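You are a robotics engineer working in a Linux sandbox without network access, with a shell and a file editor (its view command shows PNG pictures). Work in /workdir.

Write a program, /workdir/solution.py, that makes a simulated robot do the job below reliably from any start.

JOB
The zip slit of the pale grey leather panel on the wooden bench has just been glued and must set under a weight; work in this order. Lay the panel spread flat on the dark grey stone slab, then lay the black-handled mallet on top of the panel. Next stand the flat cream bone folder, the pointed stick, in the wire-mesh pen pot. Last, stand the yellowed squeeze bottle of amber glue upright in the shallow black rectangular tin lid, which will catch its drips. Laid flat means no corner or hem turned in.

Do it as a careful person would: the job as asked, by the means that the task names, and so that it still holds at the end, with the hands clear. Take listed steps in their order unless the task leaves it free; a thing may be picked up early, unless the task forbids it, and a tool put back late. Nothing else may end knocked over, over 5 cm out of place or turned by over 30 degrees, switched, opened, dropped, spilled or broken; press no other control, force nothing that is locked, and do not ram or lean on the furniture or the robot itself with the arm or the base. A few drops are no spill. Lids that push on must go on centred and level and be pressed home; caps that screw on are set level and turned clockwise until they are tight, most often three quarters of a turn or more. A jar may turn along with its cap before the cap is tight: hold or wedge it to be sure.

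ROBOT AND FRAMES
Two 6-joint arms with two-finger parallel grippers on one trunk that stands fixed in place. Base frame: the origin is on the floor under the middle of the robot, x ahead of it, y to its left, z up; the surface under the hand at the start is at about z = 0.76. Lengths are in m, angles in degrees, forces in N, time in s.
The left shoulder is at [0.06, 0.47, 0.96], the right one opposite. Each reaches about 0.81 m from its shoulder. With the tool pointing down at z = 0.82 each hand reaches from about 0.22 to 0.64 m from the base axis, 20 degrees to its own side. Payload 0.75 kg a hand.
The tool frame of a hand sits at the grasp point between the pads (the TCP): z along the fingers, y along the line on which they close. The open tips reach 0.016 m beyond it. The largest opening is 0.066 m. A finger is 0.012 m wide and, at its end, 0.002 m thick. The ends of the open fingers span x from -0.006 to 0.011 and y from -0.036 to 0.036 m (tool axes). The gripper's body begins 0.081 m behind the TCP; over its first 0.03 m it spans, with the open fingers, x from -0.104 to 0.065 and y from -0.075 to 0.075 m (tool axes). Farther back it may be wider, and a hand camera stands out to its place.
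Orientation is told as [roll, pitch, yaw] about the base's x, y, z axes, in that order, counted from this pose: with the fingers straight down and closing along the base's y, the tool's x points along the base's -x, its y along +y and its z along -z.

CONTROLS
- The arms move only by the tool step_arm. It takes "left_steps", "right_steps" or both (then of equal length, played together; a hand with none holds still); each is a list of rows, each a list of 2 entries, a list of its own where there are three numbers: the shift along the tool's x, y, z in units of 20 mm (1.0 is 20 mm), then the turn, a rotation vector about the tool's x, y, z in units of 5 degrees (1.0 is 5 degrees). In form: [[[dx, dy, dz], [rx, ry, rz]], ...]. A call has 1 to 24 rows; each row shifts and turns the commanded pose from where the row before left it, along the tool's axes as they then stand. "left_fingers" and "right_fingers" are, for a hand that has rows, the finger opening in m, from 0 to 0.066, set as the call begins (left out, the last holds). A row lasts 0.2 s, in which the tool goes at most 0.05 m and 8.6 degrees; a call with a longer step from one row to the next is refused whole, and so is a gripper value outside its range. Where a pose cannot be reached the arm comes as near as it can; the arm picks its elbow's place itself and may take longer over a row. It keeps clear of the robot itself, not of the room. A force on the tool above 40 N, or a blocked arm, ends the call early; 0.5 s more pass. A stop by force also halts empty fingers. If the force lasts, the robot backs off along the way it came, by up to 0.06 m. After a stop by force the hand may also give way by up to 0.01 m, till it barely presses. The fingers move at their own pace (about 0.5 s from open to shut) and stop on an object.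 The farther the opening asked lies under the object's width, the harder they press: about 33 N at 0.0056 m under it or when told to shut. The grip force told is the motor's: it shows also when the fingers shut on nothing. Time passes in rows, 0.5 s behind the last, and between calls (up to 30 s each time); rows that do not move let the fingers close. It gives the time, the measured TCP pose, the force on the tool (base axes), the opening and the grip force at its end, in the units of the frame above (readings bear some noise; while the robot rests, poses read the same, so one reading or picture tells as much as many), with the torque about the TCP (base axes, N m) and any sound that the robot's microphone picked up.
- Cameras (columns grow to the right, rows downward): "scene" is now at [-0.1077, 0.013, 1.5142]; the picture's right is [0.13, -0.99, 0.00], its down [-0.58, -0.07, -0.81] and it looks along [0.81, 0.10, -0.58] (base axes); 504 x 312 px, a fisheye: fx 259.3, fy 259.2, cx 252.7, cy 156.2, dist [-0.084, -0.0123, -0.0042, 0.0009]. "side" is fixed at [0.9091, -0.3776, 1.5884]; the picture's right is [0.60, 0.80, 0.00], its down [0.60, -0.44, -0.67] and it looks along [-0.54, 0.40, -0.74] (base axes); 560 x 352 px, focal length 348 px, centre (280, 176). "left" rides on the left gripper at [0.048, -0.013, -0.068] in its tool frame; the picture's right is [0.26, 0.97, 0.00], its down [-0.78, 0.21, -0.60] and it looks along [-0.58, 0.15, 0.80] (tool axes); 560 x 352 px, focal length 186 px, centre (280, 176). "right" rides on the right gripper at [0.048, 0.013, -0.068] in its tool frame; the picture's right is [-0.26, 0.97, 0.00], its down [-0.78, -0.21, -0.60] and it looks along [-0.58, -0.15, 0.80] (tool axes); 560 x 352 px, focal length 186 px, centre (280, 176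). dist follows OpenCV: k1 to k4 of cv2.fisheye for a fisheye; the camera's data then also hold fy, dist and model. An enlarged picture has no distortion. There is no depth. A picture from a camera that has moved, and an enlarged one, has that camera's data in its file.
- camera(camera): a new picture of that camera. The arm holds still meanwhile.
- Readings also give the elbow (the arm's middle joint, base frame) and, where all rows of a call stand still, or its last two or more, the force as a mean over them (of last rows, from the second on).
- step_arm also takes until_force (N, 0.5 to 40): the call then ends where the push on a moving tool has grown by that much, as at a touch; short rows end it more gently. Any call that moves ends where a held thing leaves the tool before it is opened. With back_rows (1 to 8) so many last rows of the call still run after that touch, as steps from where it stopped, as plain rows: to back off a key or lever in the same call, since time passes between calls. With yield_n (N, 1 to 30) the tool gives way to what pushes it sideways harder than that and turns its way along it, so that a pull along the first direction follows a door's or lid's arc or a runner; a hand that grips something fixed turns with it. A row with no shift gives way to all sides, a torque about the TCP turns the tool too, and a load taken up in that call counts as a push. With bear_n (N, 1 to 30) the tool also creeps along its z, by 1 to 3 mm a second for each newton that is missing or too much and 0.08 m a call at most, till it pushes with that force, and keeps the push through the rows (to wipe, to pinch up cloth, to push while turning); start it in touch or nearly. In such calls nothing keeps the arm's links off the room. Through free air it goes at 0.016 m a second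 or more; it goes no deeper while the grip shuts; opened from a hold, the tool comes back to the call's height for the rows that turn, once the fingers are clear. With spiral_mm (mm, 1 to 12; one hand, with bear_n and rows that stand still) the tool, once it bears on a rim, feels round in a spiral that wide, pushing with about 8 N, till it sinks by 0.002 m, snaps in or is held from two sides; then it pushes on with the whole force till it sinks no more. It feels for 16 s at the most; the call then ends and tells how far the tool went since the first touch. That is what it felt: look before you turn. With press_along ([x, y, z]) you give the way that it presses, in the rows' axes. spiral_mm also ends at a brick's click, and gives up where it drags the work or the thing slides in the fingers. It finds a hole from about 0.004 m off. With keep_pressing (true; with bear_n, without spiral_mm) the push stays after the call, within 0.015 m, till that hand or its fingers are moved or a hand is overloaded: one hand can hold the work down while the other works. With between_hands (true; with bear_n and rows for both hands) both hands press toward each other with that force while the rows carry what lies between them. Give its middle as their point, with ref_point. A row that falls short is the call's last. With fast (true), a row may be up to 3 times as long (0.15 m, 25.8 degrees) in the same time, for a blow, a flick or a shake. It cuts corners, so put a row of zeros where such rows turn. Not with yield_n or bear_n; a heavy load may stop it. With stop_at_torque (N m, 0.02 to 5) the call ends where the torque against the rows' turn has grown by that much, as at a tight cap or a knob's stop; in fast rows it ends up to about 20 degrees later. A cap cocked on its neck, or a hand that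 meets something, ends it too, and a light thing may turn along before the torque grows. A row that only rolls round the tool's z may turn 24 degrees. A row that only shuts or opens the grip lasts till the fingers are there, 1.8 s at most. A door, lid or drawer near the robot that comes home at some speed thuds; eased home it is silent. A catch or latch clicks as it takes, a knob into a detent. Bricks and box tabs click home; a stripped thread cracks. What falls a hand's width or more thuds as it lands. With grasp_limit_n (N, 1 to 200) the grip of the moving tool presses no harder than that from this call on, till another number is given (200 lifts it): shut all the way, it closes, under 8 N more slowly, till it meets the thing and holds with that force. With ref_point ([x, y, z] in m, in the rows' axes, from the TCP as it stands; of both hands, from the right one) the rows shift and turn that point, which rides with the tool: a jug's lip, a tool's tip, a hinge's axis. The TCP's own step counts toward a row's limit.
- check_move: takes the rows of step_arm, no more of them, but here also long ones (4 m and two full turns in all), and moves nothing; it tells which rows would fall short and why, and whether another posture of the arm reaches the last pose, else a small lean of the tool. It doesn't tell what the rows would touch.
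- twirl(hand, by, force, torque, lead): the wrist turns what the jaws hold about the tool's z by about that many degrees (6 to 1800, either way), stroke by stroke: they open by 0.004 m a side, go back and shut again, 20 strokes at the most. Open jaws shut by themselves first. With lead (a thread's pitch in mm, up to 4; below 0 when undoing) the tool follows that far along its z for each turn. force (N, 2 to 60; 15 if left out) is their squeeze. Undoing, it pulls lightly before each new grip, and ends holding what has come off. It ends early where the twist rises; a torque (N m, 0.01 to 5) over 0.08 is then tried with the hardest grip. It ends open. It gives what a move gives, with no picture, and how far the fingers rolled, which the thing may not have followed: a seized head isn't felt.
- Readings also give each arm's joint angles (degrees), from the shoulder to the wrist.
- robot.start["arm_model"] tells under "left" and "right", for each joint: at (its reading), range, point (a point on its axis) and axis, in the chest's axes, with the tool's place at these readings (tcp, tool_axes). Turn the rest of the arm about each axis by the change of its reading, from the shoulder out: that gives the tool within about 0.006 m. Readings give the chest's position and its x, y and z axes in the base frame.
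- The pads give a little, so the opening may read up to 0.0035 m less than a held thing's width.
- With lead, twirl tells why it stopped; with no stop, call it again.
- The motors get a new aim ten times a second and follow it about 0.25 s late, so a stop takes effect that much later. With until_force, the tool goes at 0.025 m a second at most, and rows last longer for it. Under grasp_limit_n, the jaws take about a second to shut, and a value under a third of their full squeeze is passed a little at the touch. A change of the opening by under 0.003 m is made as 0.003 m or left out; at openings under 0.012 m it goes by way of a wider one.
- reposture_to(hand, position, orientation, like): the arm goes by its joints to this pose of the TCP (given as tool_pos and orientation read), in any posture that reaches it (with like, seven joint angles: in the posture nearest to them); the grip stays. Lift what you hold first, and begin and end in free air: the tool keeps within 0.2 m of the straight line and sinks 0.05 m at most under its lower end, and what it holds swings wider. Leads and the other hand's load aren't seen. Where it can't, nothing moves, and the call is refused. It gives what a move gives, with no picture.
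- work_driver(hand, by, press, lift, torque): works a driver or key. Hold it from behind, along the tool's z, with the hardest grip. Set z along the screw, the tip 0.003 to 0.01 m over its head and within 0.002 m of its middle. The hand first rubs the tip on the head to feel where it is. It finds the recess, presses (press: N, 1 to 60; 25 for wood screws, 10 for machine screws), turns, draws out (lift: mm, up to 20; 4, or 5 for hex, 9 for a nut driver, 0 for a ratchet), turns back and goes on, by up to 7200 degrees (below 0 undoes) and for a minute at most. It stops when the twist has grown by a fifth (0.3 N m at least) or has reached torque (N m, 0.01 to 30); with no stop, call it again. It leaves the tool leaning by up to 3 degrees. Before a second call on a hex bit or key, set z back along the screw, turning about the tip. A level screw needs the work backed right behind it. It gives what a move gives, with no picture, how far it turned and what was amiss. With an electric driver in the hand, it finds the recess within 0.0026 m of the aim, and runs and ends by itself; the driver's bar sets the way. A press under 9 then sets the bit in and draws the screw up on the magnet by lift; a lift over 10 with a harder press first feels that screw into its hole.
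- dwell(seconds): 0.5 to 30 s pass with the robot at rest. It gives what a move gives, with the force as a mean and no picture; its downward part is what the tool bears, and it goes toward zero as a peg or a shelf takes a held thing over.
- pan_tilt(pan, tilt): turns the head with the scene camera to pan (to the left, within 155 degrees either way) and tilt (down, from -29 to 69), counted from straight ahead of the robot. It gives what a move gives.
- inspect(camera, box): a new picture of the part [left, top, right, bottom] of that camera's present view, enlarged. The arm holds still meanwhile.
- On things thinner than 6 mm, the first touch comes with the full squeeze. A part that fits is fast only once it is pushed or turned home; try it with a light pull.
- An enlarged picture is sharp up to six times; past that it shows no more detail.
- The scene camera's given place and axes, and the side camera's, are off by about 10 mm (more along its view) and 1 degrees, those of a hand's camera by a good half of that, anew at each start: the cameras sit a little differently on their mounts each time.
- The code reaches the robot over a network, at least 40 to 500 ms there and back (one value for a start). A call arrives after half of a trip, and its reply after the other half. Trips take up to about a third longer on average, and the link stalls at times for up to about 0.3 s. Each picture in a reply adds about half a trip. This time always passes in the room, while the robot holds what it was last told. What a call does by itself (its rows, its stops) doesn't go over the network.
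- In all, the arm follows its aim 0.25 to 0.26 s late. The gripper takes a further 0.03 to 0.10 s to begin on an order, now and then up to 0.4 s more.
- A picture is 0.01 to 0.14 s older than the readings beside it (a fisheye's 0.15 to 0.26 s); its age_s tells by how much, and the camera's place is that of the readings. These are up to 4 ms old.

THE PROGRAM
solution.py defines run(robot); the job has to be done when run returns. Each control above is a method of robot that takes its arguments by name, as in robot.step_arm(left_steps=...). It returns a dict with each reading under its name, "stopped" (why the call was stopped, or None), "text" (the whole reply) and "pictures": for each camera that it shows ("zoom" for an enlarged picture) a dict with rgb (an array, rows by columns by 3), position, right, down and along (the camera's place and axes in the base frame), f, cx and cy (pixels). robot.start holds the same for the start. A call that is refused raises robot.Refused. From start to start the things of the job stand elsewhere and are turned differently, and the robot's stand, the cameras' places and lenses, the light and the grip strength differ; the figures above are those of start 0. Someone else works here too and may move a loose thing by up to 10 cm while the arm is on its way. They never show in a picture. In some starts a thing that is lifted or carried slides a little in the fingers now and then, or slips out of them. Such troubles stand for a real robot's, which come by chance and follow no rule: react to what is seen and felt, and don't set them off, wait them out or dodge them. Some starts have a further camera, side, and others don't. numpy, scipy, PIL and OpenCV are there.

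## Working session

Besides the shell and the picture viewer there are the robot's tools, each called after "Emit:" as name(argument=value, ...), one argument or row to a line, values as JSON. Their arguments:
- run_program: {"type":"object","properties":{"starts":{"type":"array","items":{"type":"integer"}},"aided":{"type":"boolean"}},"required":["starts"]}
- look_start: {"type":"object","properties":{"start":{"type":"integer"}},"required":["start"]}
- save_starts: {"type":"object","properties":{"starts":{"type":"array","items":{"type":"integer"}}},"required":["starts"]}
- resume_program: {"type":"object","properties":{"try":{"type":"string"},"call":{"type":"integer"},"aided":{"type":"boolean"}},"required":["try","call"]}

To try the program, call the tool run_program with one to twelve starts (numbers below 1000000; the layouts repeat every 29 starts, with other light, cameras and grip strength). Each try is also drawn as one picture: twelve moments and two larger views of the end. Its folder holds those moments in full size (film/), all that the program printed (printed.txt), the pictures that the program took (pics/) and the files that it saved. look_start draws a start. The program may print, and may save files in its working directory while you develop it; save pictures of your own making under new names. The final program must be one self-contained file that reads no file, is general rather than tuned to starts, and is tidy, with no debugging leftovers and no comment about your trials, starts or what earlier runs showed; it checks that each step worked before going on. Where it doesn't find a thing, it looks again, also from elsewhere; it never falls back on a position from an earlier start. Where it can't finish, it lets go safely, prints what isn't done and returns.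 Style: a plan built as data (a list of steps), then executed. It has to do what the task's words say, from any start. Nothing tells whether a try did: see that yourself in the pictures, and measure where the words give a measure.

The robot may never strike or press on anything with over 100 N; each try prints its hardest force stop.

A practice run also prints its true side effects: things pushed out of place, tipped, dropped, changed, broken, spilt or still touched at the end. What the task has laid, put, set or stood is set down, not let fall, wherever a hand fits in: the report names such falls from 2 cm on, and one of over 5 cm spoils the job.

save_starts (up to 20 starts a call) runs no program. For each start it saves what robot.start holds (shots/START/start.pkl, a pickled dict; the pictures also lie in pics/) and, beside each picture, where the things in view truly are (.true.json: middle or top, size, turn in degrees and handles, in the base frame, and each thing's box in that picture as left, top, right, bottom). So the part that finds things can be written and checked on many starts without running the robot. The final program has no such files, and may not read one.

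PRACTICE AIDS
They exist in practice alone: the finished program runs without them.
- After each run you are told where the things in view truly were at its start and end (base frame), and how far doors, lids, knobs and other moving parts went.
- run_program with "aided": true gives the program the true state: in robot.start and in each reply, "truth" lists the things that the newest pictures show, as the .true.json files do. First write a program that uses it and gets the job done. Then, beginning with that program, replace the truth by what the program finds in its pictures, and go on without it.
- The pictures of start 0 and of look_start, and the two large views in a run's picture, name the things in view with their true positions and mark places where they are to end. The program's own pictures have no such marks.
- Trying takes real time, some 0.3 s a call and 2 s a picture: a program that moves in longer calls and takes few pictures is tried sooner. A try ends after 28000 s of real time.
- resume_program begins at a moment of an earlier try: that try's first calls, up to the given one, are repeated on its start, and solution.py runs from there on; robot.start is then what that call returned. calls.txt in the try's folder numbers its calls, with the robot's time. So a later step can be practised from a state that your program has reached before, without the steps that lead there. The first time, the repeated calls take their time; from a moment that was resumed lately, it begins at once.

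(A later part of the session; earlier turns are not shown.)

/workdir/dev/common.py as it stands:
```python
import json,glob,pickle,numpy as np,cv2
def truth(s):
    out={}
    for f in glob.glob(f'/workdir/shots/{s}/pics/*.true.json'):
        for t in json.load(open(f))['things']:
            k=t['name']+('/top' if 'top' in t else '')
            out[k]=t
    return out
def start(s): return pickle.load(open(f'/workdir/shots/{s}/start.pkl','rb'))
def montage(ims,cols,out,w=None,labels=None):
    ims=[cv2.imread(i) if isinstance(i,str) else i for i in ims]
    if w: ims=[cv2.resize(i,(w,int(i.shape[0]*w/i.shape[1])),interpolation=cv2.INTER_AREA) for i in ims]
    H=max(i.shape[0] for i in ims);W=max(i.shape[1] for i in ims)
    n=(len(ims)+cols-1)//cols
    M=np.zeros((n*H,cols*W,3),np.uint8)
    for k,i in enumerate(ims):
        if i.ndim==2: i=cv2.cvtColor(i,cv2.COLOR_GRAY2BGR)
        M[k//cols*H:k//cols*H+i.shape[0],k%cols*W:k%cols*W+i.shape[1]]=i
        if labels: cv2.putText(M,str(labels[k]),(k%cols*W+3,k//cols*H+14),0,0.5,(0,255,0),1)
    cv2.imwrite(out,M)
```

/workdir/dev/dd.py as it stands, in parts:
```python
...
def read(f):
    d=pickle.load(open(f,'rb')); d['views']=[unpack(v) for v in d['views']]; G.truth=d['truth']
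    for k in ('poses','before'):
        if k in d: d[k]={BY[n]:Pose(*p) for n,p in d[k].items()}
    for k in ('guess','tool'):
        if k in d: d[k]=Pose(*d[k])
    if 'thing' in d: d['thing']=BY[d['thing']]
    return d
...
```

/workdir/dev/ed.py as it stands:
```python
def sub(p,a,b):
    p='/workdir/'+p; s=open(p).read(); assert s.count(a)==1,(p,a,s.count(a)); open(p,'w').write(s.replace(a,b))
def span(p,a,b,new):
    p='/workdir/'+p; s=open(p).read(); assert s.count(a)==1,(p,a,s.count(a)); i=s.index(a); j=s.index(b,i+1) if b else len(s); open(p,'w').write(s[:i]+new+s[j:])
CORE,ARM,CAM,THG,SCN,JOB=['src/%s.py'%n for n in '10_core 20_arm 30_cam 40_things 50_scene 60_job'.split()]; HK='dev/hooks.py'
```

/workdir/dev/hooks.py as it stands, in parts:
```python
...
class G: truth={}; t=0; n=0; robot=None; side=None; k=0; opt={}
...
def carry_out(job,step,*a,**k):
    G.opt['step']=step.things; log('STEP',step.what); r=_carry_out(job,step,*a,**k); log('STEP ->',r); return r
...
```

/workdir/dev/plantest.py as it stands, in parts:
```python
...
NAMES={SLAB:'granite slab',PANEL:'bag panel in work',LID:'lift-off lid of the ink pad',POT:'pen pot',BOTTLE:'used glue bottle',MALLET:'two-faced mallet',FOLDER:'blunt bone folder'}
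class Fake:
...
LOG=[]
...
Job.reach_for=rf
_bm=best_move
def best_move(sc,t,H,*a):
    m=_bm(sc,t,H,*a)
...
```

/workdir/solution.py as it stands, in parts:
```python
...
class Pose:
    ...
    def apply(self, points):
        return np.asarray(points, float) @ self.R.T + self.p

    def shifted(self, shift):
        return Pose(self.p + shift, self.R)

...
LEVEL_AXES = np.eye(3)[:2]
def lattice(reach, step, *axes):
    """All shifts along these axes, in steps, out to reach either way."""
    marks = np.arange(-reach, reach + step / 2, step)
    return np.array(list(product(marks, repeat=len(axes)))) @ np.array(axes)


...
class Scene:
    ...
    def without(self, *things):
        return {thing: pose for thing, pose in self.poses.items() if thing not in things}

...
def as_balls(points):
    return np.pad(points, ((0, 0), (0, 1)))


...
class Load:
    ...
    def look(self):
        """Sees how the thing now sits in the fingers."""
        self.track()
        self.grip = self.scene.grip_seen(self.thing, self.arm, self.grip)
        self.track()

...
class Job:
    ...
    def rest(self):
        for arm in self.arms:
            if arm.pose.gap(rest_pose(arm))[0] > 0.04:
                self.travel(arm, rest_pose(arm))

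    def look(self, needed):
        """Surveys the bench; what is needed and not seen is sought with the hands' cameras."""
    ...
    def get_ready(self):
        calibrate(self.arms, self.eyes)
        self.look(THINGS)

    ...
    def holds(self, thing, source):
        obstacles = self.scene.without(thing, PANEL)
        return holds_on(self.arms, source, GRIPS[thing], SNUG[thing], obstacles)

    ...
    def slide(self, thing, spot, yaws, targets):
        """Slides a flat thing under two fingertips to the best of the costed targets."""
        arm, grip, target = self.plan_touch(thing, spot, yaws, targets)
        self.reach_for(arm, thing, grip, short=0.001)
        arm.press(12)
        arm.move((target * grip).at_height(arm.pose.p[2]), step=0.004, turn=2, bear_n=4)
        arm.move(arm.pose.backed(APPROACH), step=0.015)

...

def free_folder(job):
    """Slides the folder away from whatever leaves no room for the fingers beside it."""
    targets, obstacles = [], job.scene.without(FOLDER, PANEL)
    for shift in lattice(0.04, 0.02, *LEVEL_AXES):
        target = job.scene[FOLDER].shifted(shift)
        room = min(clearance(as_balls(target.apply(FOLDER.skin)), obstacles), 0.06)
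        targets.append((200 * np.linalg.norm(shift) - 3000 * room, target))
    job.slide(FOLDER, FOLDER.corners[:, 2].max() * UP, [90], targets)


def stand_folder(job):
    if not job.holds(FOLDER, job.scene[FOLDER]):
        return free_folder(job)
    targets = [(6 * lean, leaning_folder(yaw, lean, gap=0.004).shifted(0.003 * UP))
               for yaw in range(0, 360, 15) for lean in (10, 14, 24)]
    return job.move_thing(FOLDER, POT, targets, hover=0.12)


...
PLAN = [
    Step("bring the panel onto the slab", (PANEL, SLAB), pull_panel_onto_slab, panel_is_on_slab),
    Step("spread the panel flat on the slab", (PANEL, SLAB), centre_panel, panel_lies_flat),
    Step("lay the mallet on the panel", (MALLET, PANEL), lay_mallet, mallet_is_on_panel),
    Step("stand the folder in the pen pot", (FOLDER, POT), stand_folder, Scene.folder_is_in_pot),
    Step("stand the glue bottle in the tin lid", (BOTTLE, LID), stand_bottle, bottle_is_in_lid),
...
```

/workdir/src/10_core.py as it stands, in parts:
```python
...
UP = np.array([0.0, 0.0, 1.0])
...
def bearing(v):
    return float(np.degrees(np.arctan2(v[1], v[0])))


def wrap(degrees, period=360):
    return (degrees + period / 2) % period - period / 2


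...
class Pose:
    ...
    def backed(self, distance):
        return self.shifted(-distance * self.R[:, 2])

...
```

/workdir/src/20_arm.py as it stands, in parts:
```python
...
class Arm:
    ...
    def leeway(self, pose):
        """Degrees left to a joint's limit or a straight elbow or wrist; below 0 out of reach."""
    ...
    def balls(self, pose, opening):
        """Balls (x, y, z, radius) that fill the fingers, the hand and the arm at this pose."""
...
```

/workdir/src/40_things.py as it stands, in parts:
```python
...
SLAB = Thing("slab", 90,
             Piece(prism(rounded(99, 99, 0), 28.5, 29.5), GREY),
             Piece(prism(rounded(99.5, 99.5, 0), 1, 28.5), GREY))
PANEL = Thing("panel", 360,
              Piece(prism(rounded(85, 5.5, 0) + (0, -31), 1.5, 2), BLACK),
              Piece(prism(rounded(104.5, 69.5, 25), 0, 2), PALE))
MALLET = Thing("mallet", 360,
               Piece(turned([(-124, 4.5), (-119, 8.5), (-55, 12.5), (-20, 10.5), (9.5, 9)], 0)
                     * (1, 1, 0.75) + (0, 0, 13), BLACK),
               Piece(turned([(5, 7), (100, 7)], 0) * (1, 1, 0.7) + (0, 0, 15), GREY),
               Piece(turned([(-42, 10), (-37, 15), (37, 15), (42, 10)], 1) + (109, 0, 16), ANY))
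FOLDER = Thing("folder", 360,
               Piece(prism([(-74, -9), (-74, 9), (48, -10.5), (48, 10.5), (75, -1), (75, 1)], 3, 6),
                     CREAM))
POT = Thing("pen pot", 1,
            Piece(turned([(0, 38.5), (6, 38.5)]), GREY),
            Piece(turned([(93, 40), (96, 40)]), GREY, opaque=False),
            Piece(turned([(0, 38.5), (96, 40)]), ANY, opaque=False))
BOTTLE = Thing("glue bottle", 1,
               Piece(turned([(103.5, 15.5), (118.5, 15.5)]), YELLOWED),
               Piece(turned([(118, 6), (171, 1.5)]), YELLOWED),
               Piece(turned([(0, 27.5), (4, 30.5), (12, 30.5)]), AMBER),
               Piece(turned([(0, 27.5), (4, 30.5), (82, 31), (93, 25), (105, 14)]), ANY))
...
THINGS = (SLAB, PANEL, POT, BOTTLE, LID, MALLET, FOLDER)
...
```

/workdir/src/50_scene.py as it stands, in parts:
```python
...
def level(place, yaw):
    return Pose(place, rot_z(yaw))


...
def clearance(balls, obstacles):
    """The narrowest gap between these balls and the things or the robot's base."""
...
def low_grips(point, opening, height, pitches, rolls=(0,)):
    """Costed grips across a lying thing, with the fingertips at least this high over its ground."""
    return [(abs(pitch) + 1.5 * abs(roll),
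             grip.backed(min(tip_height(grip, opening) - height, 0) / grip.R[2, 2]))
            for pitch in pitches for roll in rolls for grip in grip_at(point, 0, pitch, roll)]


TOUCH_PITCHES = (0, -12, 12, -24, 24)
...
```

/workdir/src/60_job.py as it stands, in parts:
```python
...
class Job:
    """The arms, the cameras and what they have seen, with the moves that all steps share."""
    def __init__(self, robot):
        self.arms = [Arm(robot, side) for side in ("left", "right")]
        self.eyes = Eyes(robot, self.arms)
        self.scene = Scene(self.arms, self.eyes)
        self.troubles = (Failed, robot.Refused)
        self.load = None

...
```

Emit:
run_program(
  starts=[72,75],
  aided=true,
)

```text
start 72: the program ran to its end; ended at 80 s after 88 calls; force stops 0; side effects: none; picture: runs/037_start72/film.png
truly, at the start (base frame, m): bag panel in work middle [0.33, -0.217, 0.761], its own corners [[0.241, -0.134, 0.761], [0.272, -0.323, 0.762], [0.403, -0.302, 0.761], [0.372, -0.113, 0.761]], 100% lying open; granite slab top [0.401, 0.009, 0.789], turned -88.0 degrees; two-faced mallet middle [0.678, -0.161, 0.772], turned 14.0 degrees; blunt bone folder middle [0.331, 0.145, 0.763], turned 7.0 degrees; pen pot top [0.524, 0.27, 0.764], turned 180.0 degrees; used glue bottle middle [0.612, 0.051, 0.819], turned 10.0 degrees; ink pad lid top [0.464, -0.193, 0.764], turned -89.0 degrees; granite slab middle [0.401, 0.009, 0.775], turned -88.0 degrees; lift-off lid of the ink pad middle [0.464, -0.193, 0.765], turned -89.0 degrees; nozzle cap of the used glue bottle middle [0.612, 0.051, 0.898], turned 10.0 degrees; pen pot middle [0.524, 0.27, 0.809], turned 180.0 degrees
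truly, at the end (base frame, m): bag panel in work middle [0.33, -0.217, 0.761], its own corners [[0.241, -0.134, 0.761], [0.272, -0.323, 0.762], [0.403, -0.302, 0.761], [0.372, -0.113, 0.761]], 100% lying open; granite slab top [0.401, 0.009, 0.789], turned -88.0 degrees; two-faced mallet middle [0.678, -0.161, 0.772], turned 14.0 degrees; blunt bone folder middle [0.539, 0.249, 0.837], turned 121.0 degrees; pen pot top [0.524, 0.27, 0.764], turned 180.0 degrees; used glue bottle middle [0.612, 0.051, 0.819], turned 10.0 degrees; ink pad lid top [0.464, -0.193, 0.764], turned -89.0 degrees; glue brush middle [0.385, -0.676, 0.765], turned -87.0 degrees; lid of the glue pot middle [0.41, -0.75, 0.818], turned -90.0 degrees; glue pot middle [0.41, -0.75, 0.791], turned -90.0 degrees; nozzle cap of the new glue bottle middle [0.55, -0.75, 0.898], turned -70.0 degrees; pen pot middle [0.524, 0.27, 0.809], turned 180.0 degrees; steel star stamp middle [0.38, -0.819, 0.767], turned -90.0 degrees
wanted [332.  131.5 760. ] 2 got [336.2 132.  760. ] 3 holds 5
True

start 75: the program crashed; ended at 8 s after 12 calls; force stops 0; side effects: none; picture: runs/037_start75/film.png
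truly, at the start (base frame, m): bag panel in work middle [0.33, -0.217, 0.761], its own corners [[0.241, -0.134, 0.761], [0.272, -0.323, 0.762], [0.403, -0.302, 0.761], [0.372, -0.113, 0.761]], 100% lying open; granite slab top [0.358, 0.102, 0.789], turned -160.0 degrees; two-faced mallet middle [0.674, -0.053, 0.772], turned 89.0 degrees; blunt bone folder middle [0.437, 0.259, 0.763], turned 2.0 degrees; used glue bottle middle [0.558, 0.266, 0.819], turned -85.0 degrees; ink pad lid top [0.542, -0.32, 0.764], turned 109.0 degrees; nozzle cap of the used glue bottle middle [0.558, 0.266, 0.898], turned -85.0 degrees; pen pot middle [0.456, 0.339, 0.809], turned 160.0 degrees; granite slab middle [0.358, 0.102, 0.775], turned -160.0 degrees; lift-off lid of the ink pad middle [0.542, -0.32, 0.765], turned 109.0 degrees; pad of work tickets middle [0.68, 0.285, 0.763], turned -84.0 degrees
truly, at the end (base frame, m): bag panel in work middle [0.33, -0.217, 0.761], its own corners [[0.241, -0.134, 0.761], [0.272, -0.323, 0.762], [0.403, -0.302, 0.761], [0.372, -0.113, 0.761]], 100% lying open; granite slab top [0.358, 0.102, 0.789], turned -160.0 degrees; two-faced mallet middle [0.674, -0.053, 0.772], turned 89.0 degrees; blunt bone folder middle [0.437, 0.259, 0.763], turned 2.0 degrees; pen pot top [0.456, 0.339, 0.764], turned 160.0 degrees; used glue bottle middle [0.558, 0.266, 0.819], turned -85.0 degrees; ink pad lid top [0.542, -0.32, 0.764], turned 109.0 degrees; glue brush middle [0.385, -0.676, 0.765], turned -87.0 degrees; pen pot middle [0.456, 0.339, 0.809], turned 160.0 degrees; lid of the glue pot middle [0.41, -0.75, 0.818], turned -90.0 degrees; glue pot middle [0.41, -0.75, 0.791], turned -90.0 degrees; nozzle cap of the used glue bottle middle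 [0.558, 0.266, 0.898], turned -85.0 degrees; nozzle cap of the new glue bottle middle [0.55, -0.75, 0.898], turned -70.0 degrees; steel star stamp middle [0.38, -0.819, 0.767], turned -90.0 degrees; lift-off lid of the ink pad middle [0.542, -0.32, 0.765], turned 109.0 degrees
Traceback (most recent call last):
  File "solution.py", line 1845, in run
    _run(G.robot); log('wall',time.time()-t,'cpu',time.process_time())
    ~~~~^^^^^^^^^
  File "solution.py", line 1853, in _run
    job.slide(FOLDER,0.006*UP,[90],[(0,T)]); job.rest(); job.look(THINGS)
    ~~~~~~~~~^^^^^^^^^^^^^^^^^^^^^^^^^^^^^^
  File "solution.py", line 1523, in slide
    arm, grip, target = self.plan_touch(thing, spot, yaws, targets)
                        ~~~~~~~~~~~~~~~^^^^^^^^^^^^^^^^^^^^^^^^^^^^
  File "solution.py", line 1502, in plan_touch
    raise Failed(f"the {thing.name} is out of reach")
<run_path>.Failed: the folder is out of reach
```

```bash
cd /workdir && export OMP_NUM_THREADS=1; grep -l FAIL /tmp/q1?.txt; python dev/plantest.py '[11,17]' 11; cat > /tmp/x.py <<'EOF'
import sys; sys.argv=['x','[]']
exec(open('/workdir/dev/plantest.py').read())
s=17; T=truth(s); job=Job(Fake(start(s))); sc=job.scene
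for t in THINGS: tr=T[NAMES[t]]; sc.poses[t]=level([*tr['centre'][:2],.76],tr.get('yaw',9)+90*(t in(MALLET,PANEL)))
S=sc[SLAB]; n=max([S.R[:,0],-S.R[:,0],S.R[:,1],-S.R[:,1]],key=lambda n:n@(sc[FOLDER].p-S.p))
yaw=bearing(sc[FOLDER].R[:,0]); yaw+=wrap(bearing(n)+90-yaw,180)
T=level(sc[FOLDER].p+n*(0.1+0.023-n@(sc[FOLDER].p-S.p)),yaw)
a=job.arms[0]
for P in sc[FOLDER],T:
  for c,g in low_grips([0,0,0],.034,0,TOUCH_PITCHES):
    p=P*level(0.006*UP,90)*g
    print(c,round(a.leeway(p)),{t.name:round(1000*clearance(np.vstack([a.balls(p.backed(b),.034) for b in (0,.025,.05)]),{t:q})) for t,q in sc.poses.items() if t in (SLAB,POT,BOTTLE)})
EOF
python /tmp/x.py
```

```text
/tmp/q11.txt
11  | r32/30 drag64>61 h6 n25 t32 | l0/0 RELAY l0/0 2s
17  | r38/23 drag68>61 h6 n18 t38 | l0/0 RELAY l0/0 1s
0.0 27 {'slab': 11, 'pen pot': -1, 'glue bottle': 26}
0.0 43 {'slab': 11, 'pen pot': -7, 'glue bottle': 25}
12.0 35 {'slab': 19, 'pen pot': -9, 'glue bottle': 25}
12.0 35 {'slab': 19, 'pen pot': -18, 'glue bottle': 26}
12.0 21 {'slab': 5, 'pen pot': 19, 'glue bottle': 26}
12.0 53 {'slab': 5, 'pen pot': 3, 'glue bottle': 26}
24.0 33 {'slab': 24, 'pen pot': -25, 'glue bottle': 30}
24.0 33 {'slab': 24, 'pen pot': -34, 'glue bottle': 28}
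24.0 18 {'slab': -1, 'pen pot': 23, 'glue bottle': 30}
24.0 56 {'slab': -1, 'pen pot': 18, 'glue bottle': 32}
0.0 42 {'slab': 6, 'pen pot': -3, 'glue bottle': -2}
0.0 22 {'slab': 6, 'pen pot': -3, 'glue bottle': 32}
12.0 55 {'slab': 14, 'pen pot': -11, 'glue bottle': -13}
12.0 17 {'slab': 14, 'pen pot': -11, 'glue bottle': 10}
12.0 33 {'slab': 1, 'pen pot': 1, 'glue bottle': 21}
12.0 31 {'slab': 1, 'pen pot': 3, 'glue bottle': 55}
24.0 53 {'slab': 21, 'pen pot': -18, 'glue bottle': -19}
24.0 15 {'slab': 21, 'pen pot': -14, 'glue bottle': -8}
24.0 28 {'slab': -4, 'pen pot': 17, 'glue bottle': 51}
24.0 28 {'slab': -4, 'pen pot': 15, 'glue bottle': 75}
```

```bash
cd /workdir && cat > /tmp/e.py <<'EOF'
exec(open('/workdir/dev/ed.py').read())
span(JOB,'def free_folder(','def stand_folder','''def free_folder(job):
    """Slides a hemmed-in folder to where there is room for the fingers beside it."""
    source, obstacles, targets = job.scene[FOLDER], job.scene.without(FOLDER, PANEL), []

    def gap_after(shift):
        return clearance(as_balls(source.shifted(shift).apply(FOLDER.skin)), obstacles)

    for shift in lattice(0.06, 0.015, *LEVEL_AXES):
        if min(gap_after(shift / 2), gap_after(shift)) > min(gap_after(0), 0.01):
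            costs = [cost for cost, _, _ in job.holds(FOLDER, source.shifted(shift))]
            if costs:
                targets.append((min(costs) + 500 * np.linalg.norm(shift), source.shifted(shift)))
    job.slide(FOLDER, FOLDER.corners[:, 2].max() * UP, [90], targets)


''')
sub('dev/plantest.py',"_bm=best_move\n","""_pt=Job.plan_touch
def pt(job,t,*a):
    m=_pt(job,t,*a)
    if t is FOLDER: LOG.append('slide%s'%(1000*(m[2].p-job.scene[t].p)[:2]).round()); job.then=m[2]
    return m
Job.plan_touch=pt
_ff=free_folder
def free_folder(job): _ff(job); job.scene.poses[FOLDER]=job.then
_bm=best_move
""")
EOF
python /tmp/e.py; export OMP_NUM_THREADS=1; python dev/plantest.py '[11,17]' 11
cat > dev/t4.py <<'EOF'
def tweak():
    G.opt.update(snap=0,moves=1)
def _run(robot):
    job=Job(robot); job.get_ready(); sc=job.scene; G.opt['step']=(FOLDER,POT)
    S=sc[SLAB]; n=max([S.R[:,0],-S.R[:,0],S.R[:,1],-S.R[:,1]],key=lambda n:n@(sc[FOLDER].p-S.p))
    yaw=bearing(sc[FOLDER].R[:,0]); yaw+=wrap(bearing(n)+90-yaw,180)
    T=level(S.p+n*(0.1+0.022),yaw)
    job.slide(FOLDER,0.006*UP,[90],[(0,T)]); job.rest(); job.look(THINGS)
    print('wanted',1000*T.p,round(yaw),'got',1000*sc[FOLDER].p,round(bearing(sc[FOLDER].R[:,0])),'holds',len(job.holds(FOLDER,sc[FOLDER])))
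    print(carry_out(job,PLAN[3]))
EOF
cat src/*.py dev/hooks.py dev/t4.py > solution.py; (for s in 13 14 15 16; do python dev/plantest.py 'range(29)' $s > /tmp/q$s.txt 2>&1; done >/dev/null 2>&1 &)
```

```text
11  | r32/30 drag64>61 h6 n25 t32 | slide[30. 45.] l0/0 RELAY l0/0 h16 n34 t80 9s
17  | r38/23 drag68>61 h6 n18 t38 | slide[-30.  15.] l0/0 RELAY l21/0 h12 n38 t59 6s
```

Emit:
run_program(
  starts=[72],
  aided=true,
)

```text
start 72: the program ran to its end; ended at 116 s after 117 calls; force stops 0; side effects: none; picture: runs/038_start72/film.png
truly, at the start (base frame, m): bag panel in work middle [0.33, -0.217, 0.761], its own corners [[0.241, -0.134, 0.761], [0.272, -0.323, 0.762], [0.403, -0.302, 0.761], [0.372, -0.113, 0.761]], 100% lying open; granite slab top [0.401, 0.009, 0.789], turned -88.0 degrees; two-faced mallet middle [0.678, -0.161, 0.772], turned 14.0 degrees; blunt bone folder middle [0.331, 0.145, 0.763], turned 7.0 degrees; pen pot top [0.524, 0.27, 0.764], turned 180.0 degrees; used glue bottle middle [0.612, 0.051, 0.819], turned 10.0 degrees; ink pad lid top [0.464, -0.193, 0.764], turned -89.0 degrees; granite slab middle [0.401, 0.009, 0.775], turned -88.0 degrees; lift-off lid of the ink pad middle [0.464, -0.193, 0.765], turned -89.0 degrees; nozzle cap of the used glue bottle middle [0.612, 0.051, 0.898], turned 10.0 degrees; pen pot middle [0.524, 0.27, 0.809], turned 180.0 degrees
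truly, at the end (base frame, m): bag panel in work middle [0.33, -0.217, 0.761], its own corners [[0.241, -0.134, 0.761], [0.272, -0.323, 0.762], [0.403, -0.302, 0.761], [0.372, -0.113, 0.761]], 100% lying open; granite slab top [0.401, 0.009, 0.789], turned -88.0 degrees; two-faced mallet middle [0.678, -0.161, 0.772], turned 14.0 degrees; blunt bone folder middle [0.545, 0.25, 0.837], turned 127.0 degrees; pen pot top [0.525, 0.269, 0.764], turned -180.0 degrees; used glue bottle middle [0.612, 0.051, 0.819], turned 10.0 degrees; ink pad lid top [0.464, -0.193, 0.764], turned -89.0 degrees; glue brush middle [0.385, -0.676, 0.765], turned -87.0 degrees; lid of the glue pot middle [0.41, -0.75, 0.818], turned -90.0 degrees; glue pot middle [0.41, -0.75, 0.791], turned -90.0 degrees; nozzle cap of the new glue bottle middle [0.55, -0.75, 0.898], turned -70.0 degrees; pen pot middle [0.525, 0.269, 0.809], turned -180.0 degrees; steel star stamp middle [0.38, -0.819, 0.767], turned -90.0 degrees
wanted [396.  132.5 760. ] 2 got [393.5 128.6 760. ] 2 holds 0
True
```

```bash
cd /workdir && sed -i 's/self.troubles = (Failed, robot.Refused)/self.troubles = (Failed, robot.Refused, cv2.error, ValueError)/' src/60_job.py && cp -r src src_v4 && cat src/*.py dev/hooks.py dev/t1.py > solution.py && python -c "import ast;ast.parse(open('solution.py').read())"
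```

```text
(no output)
```

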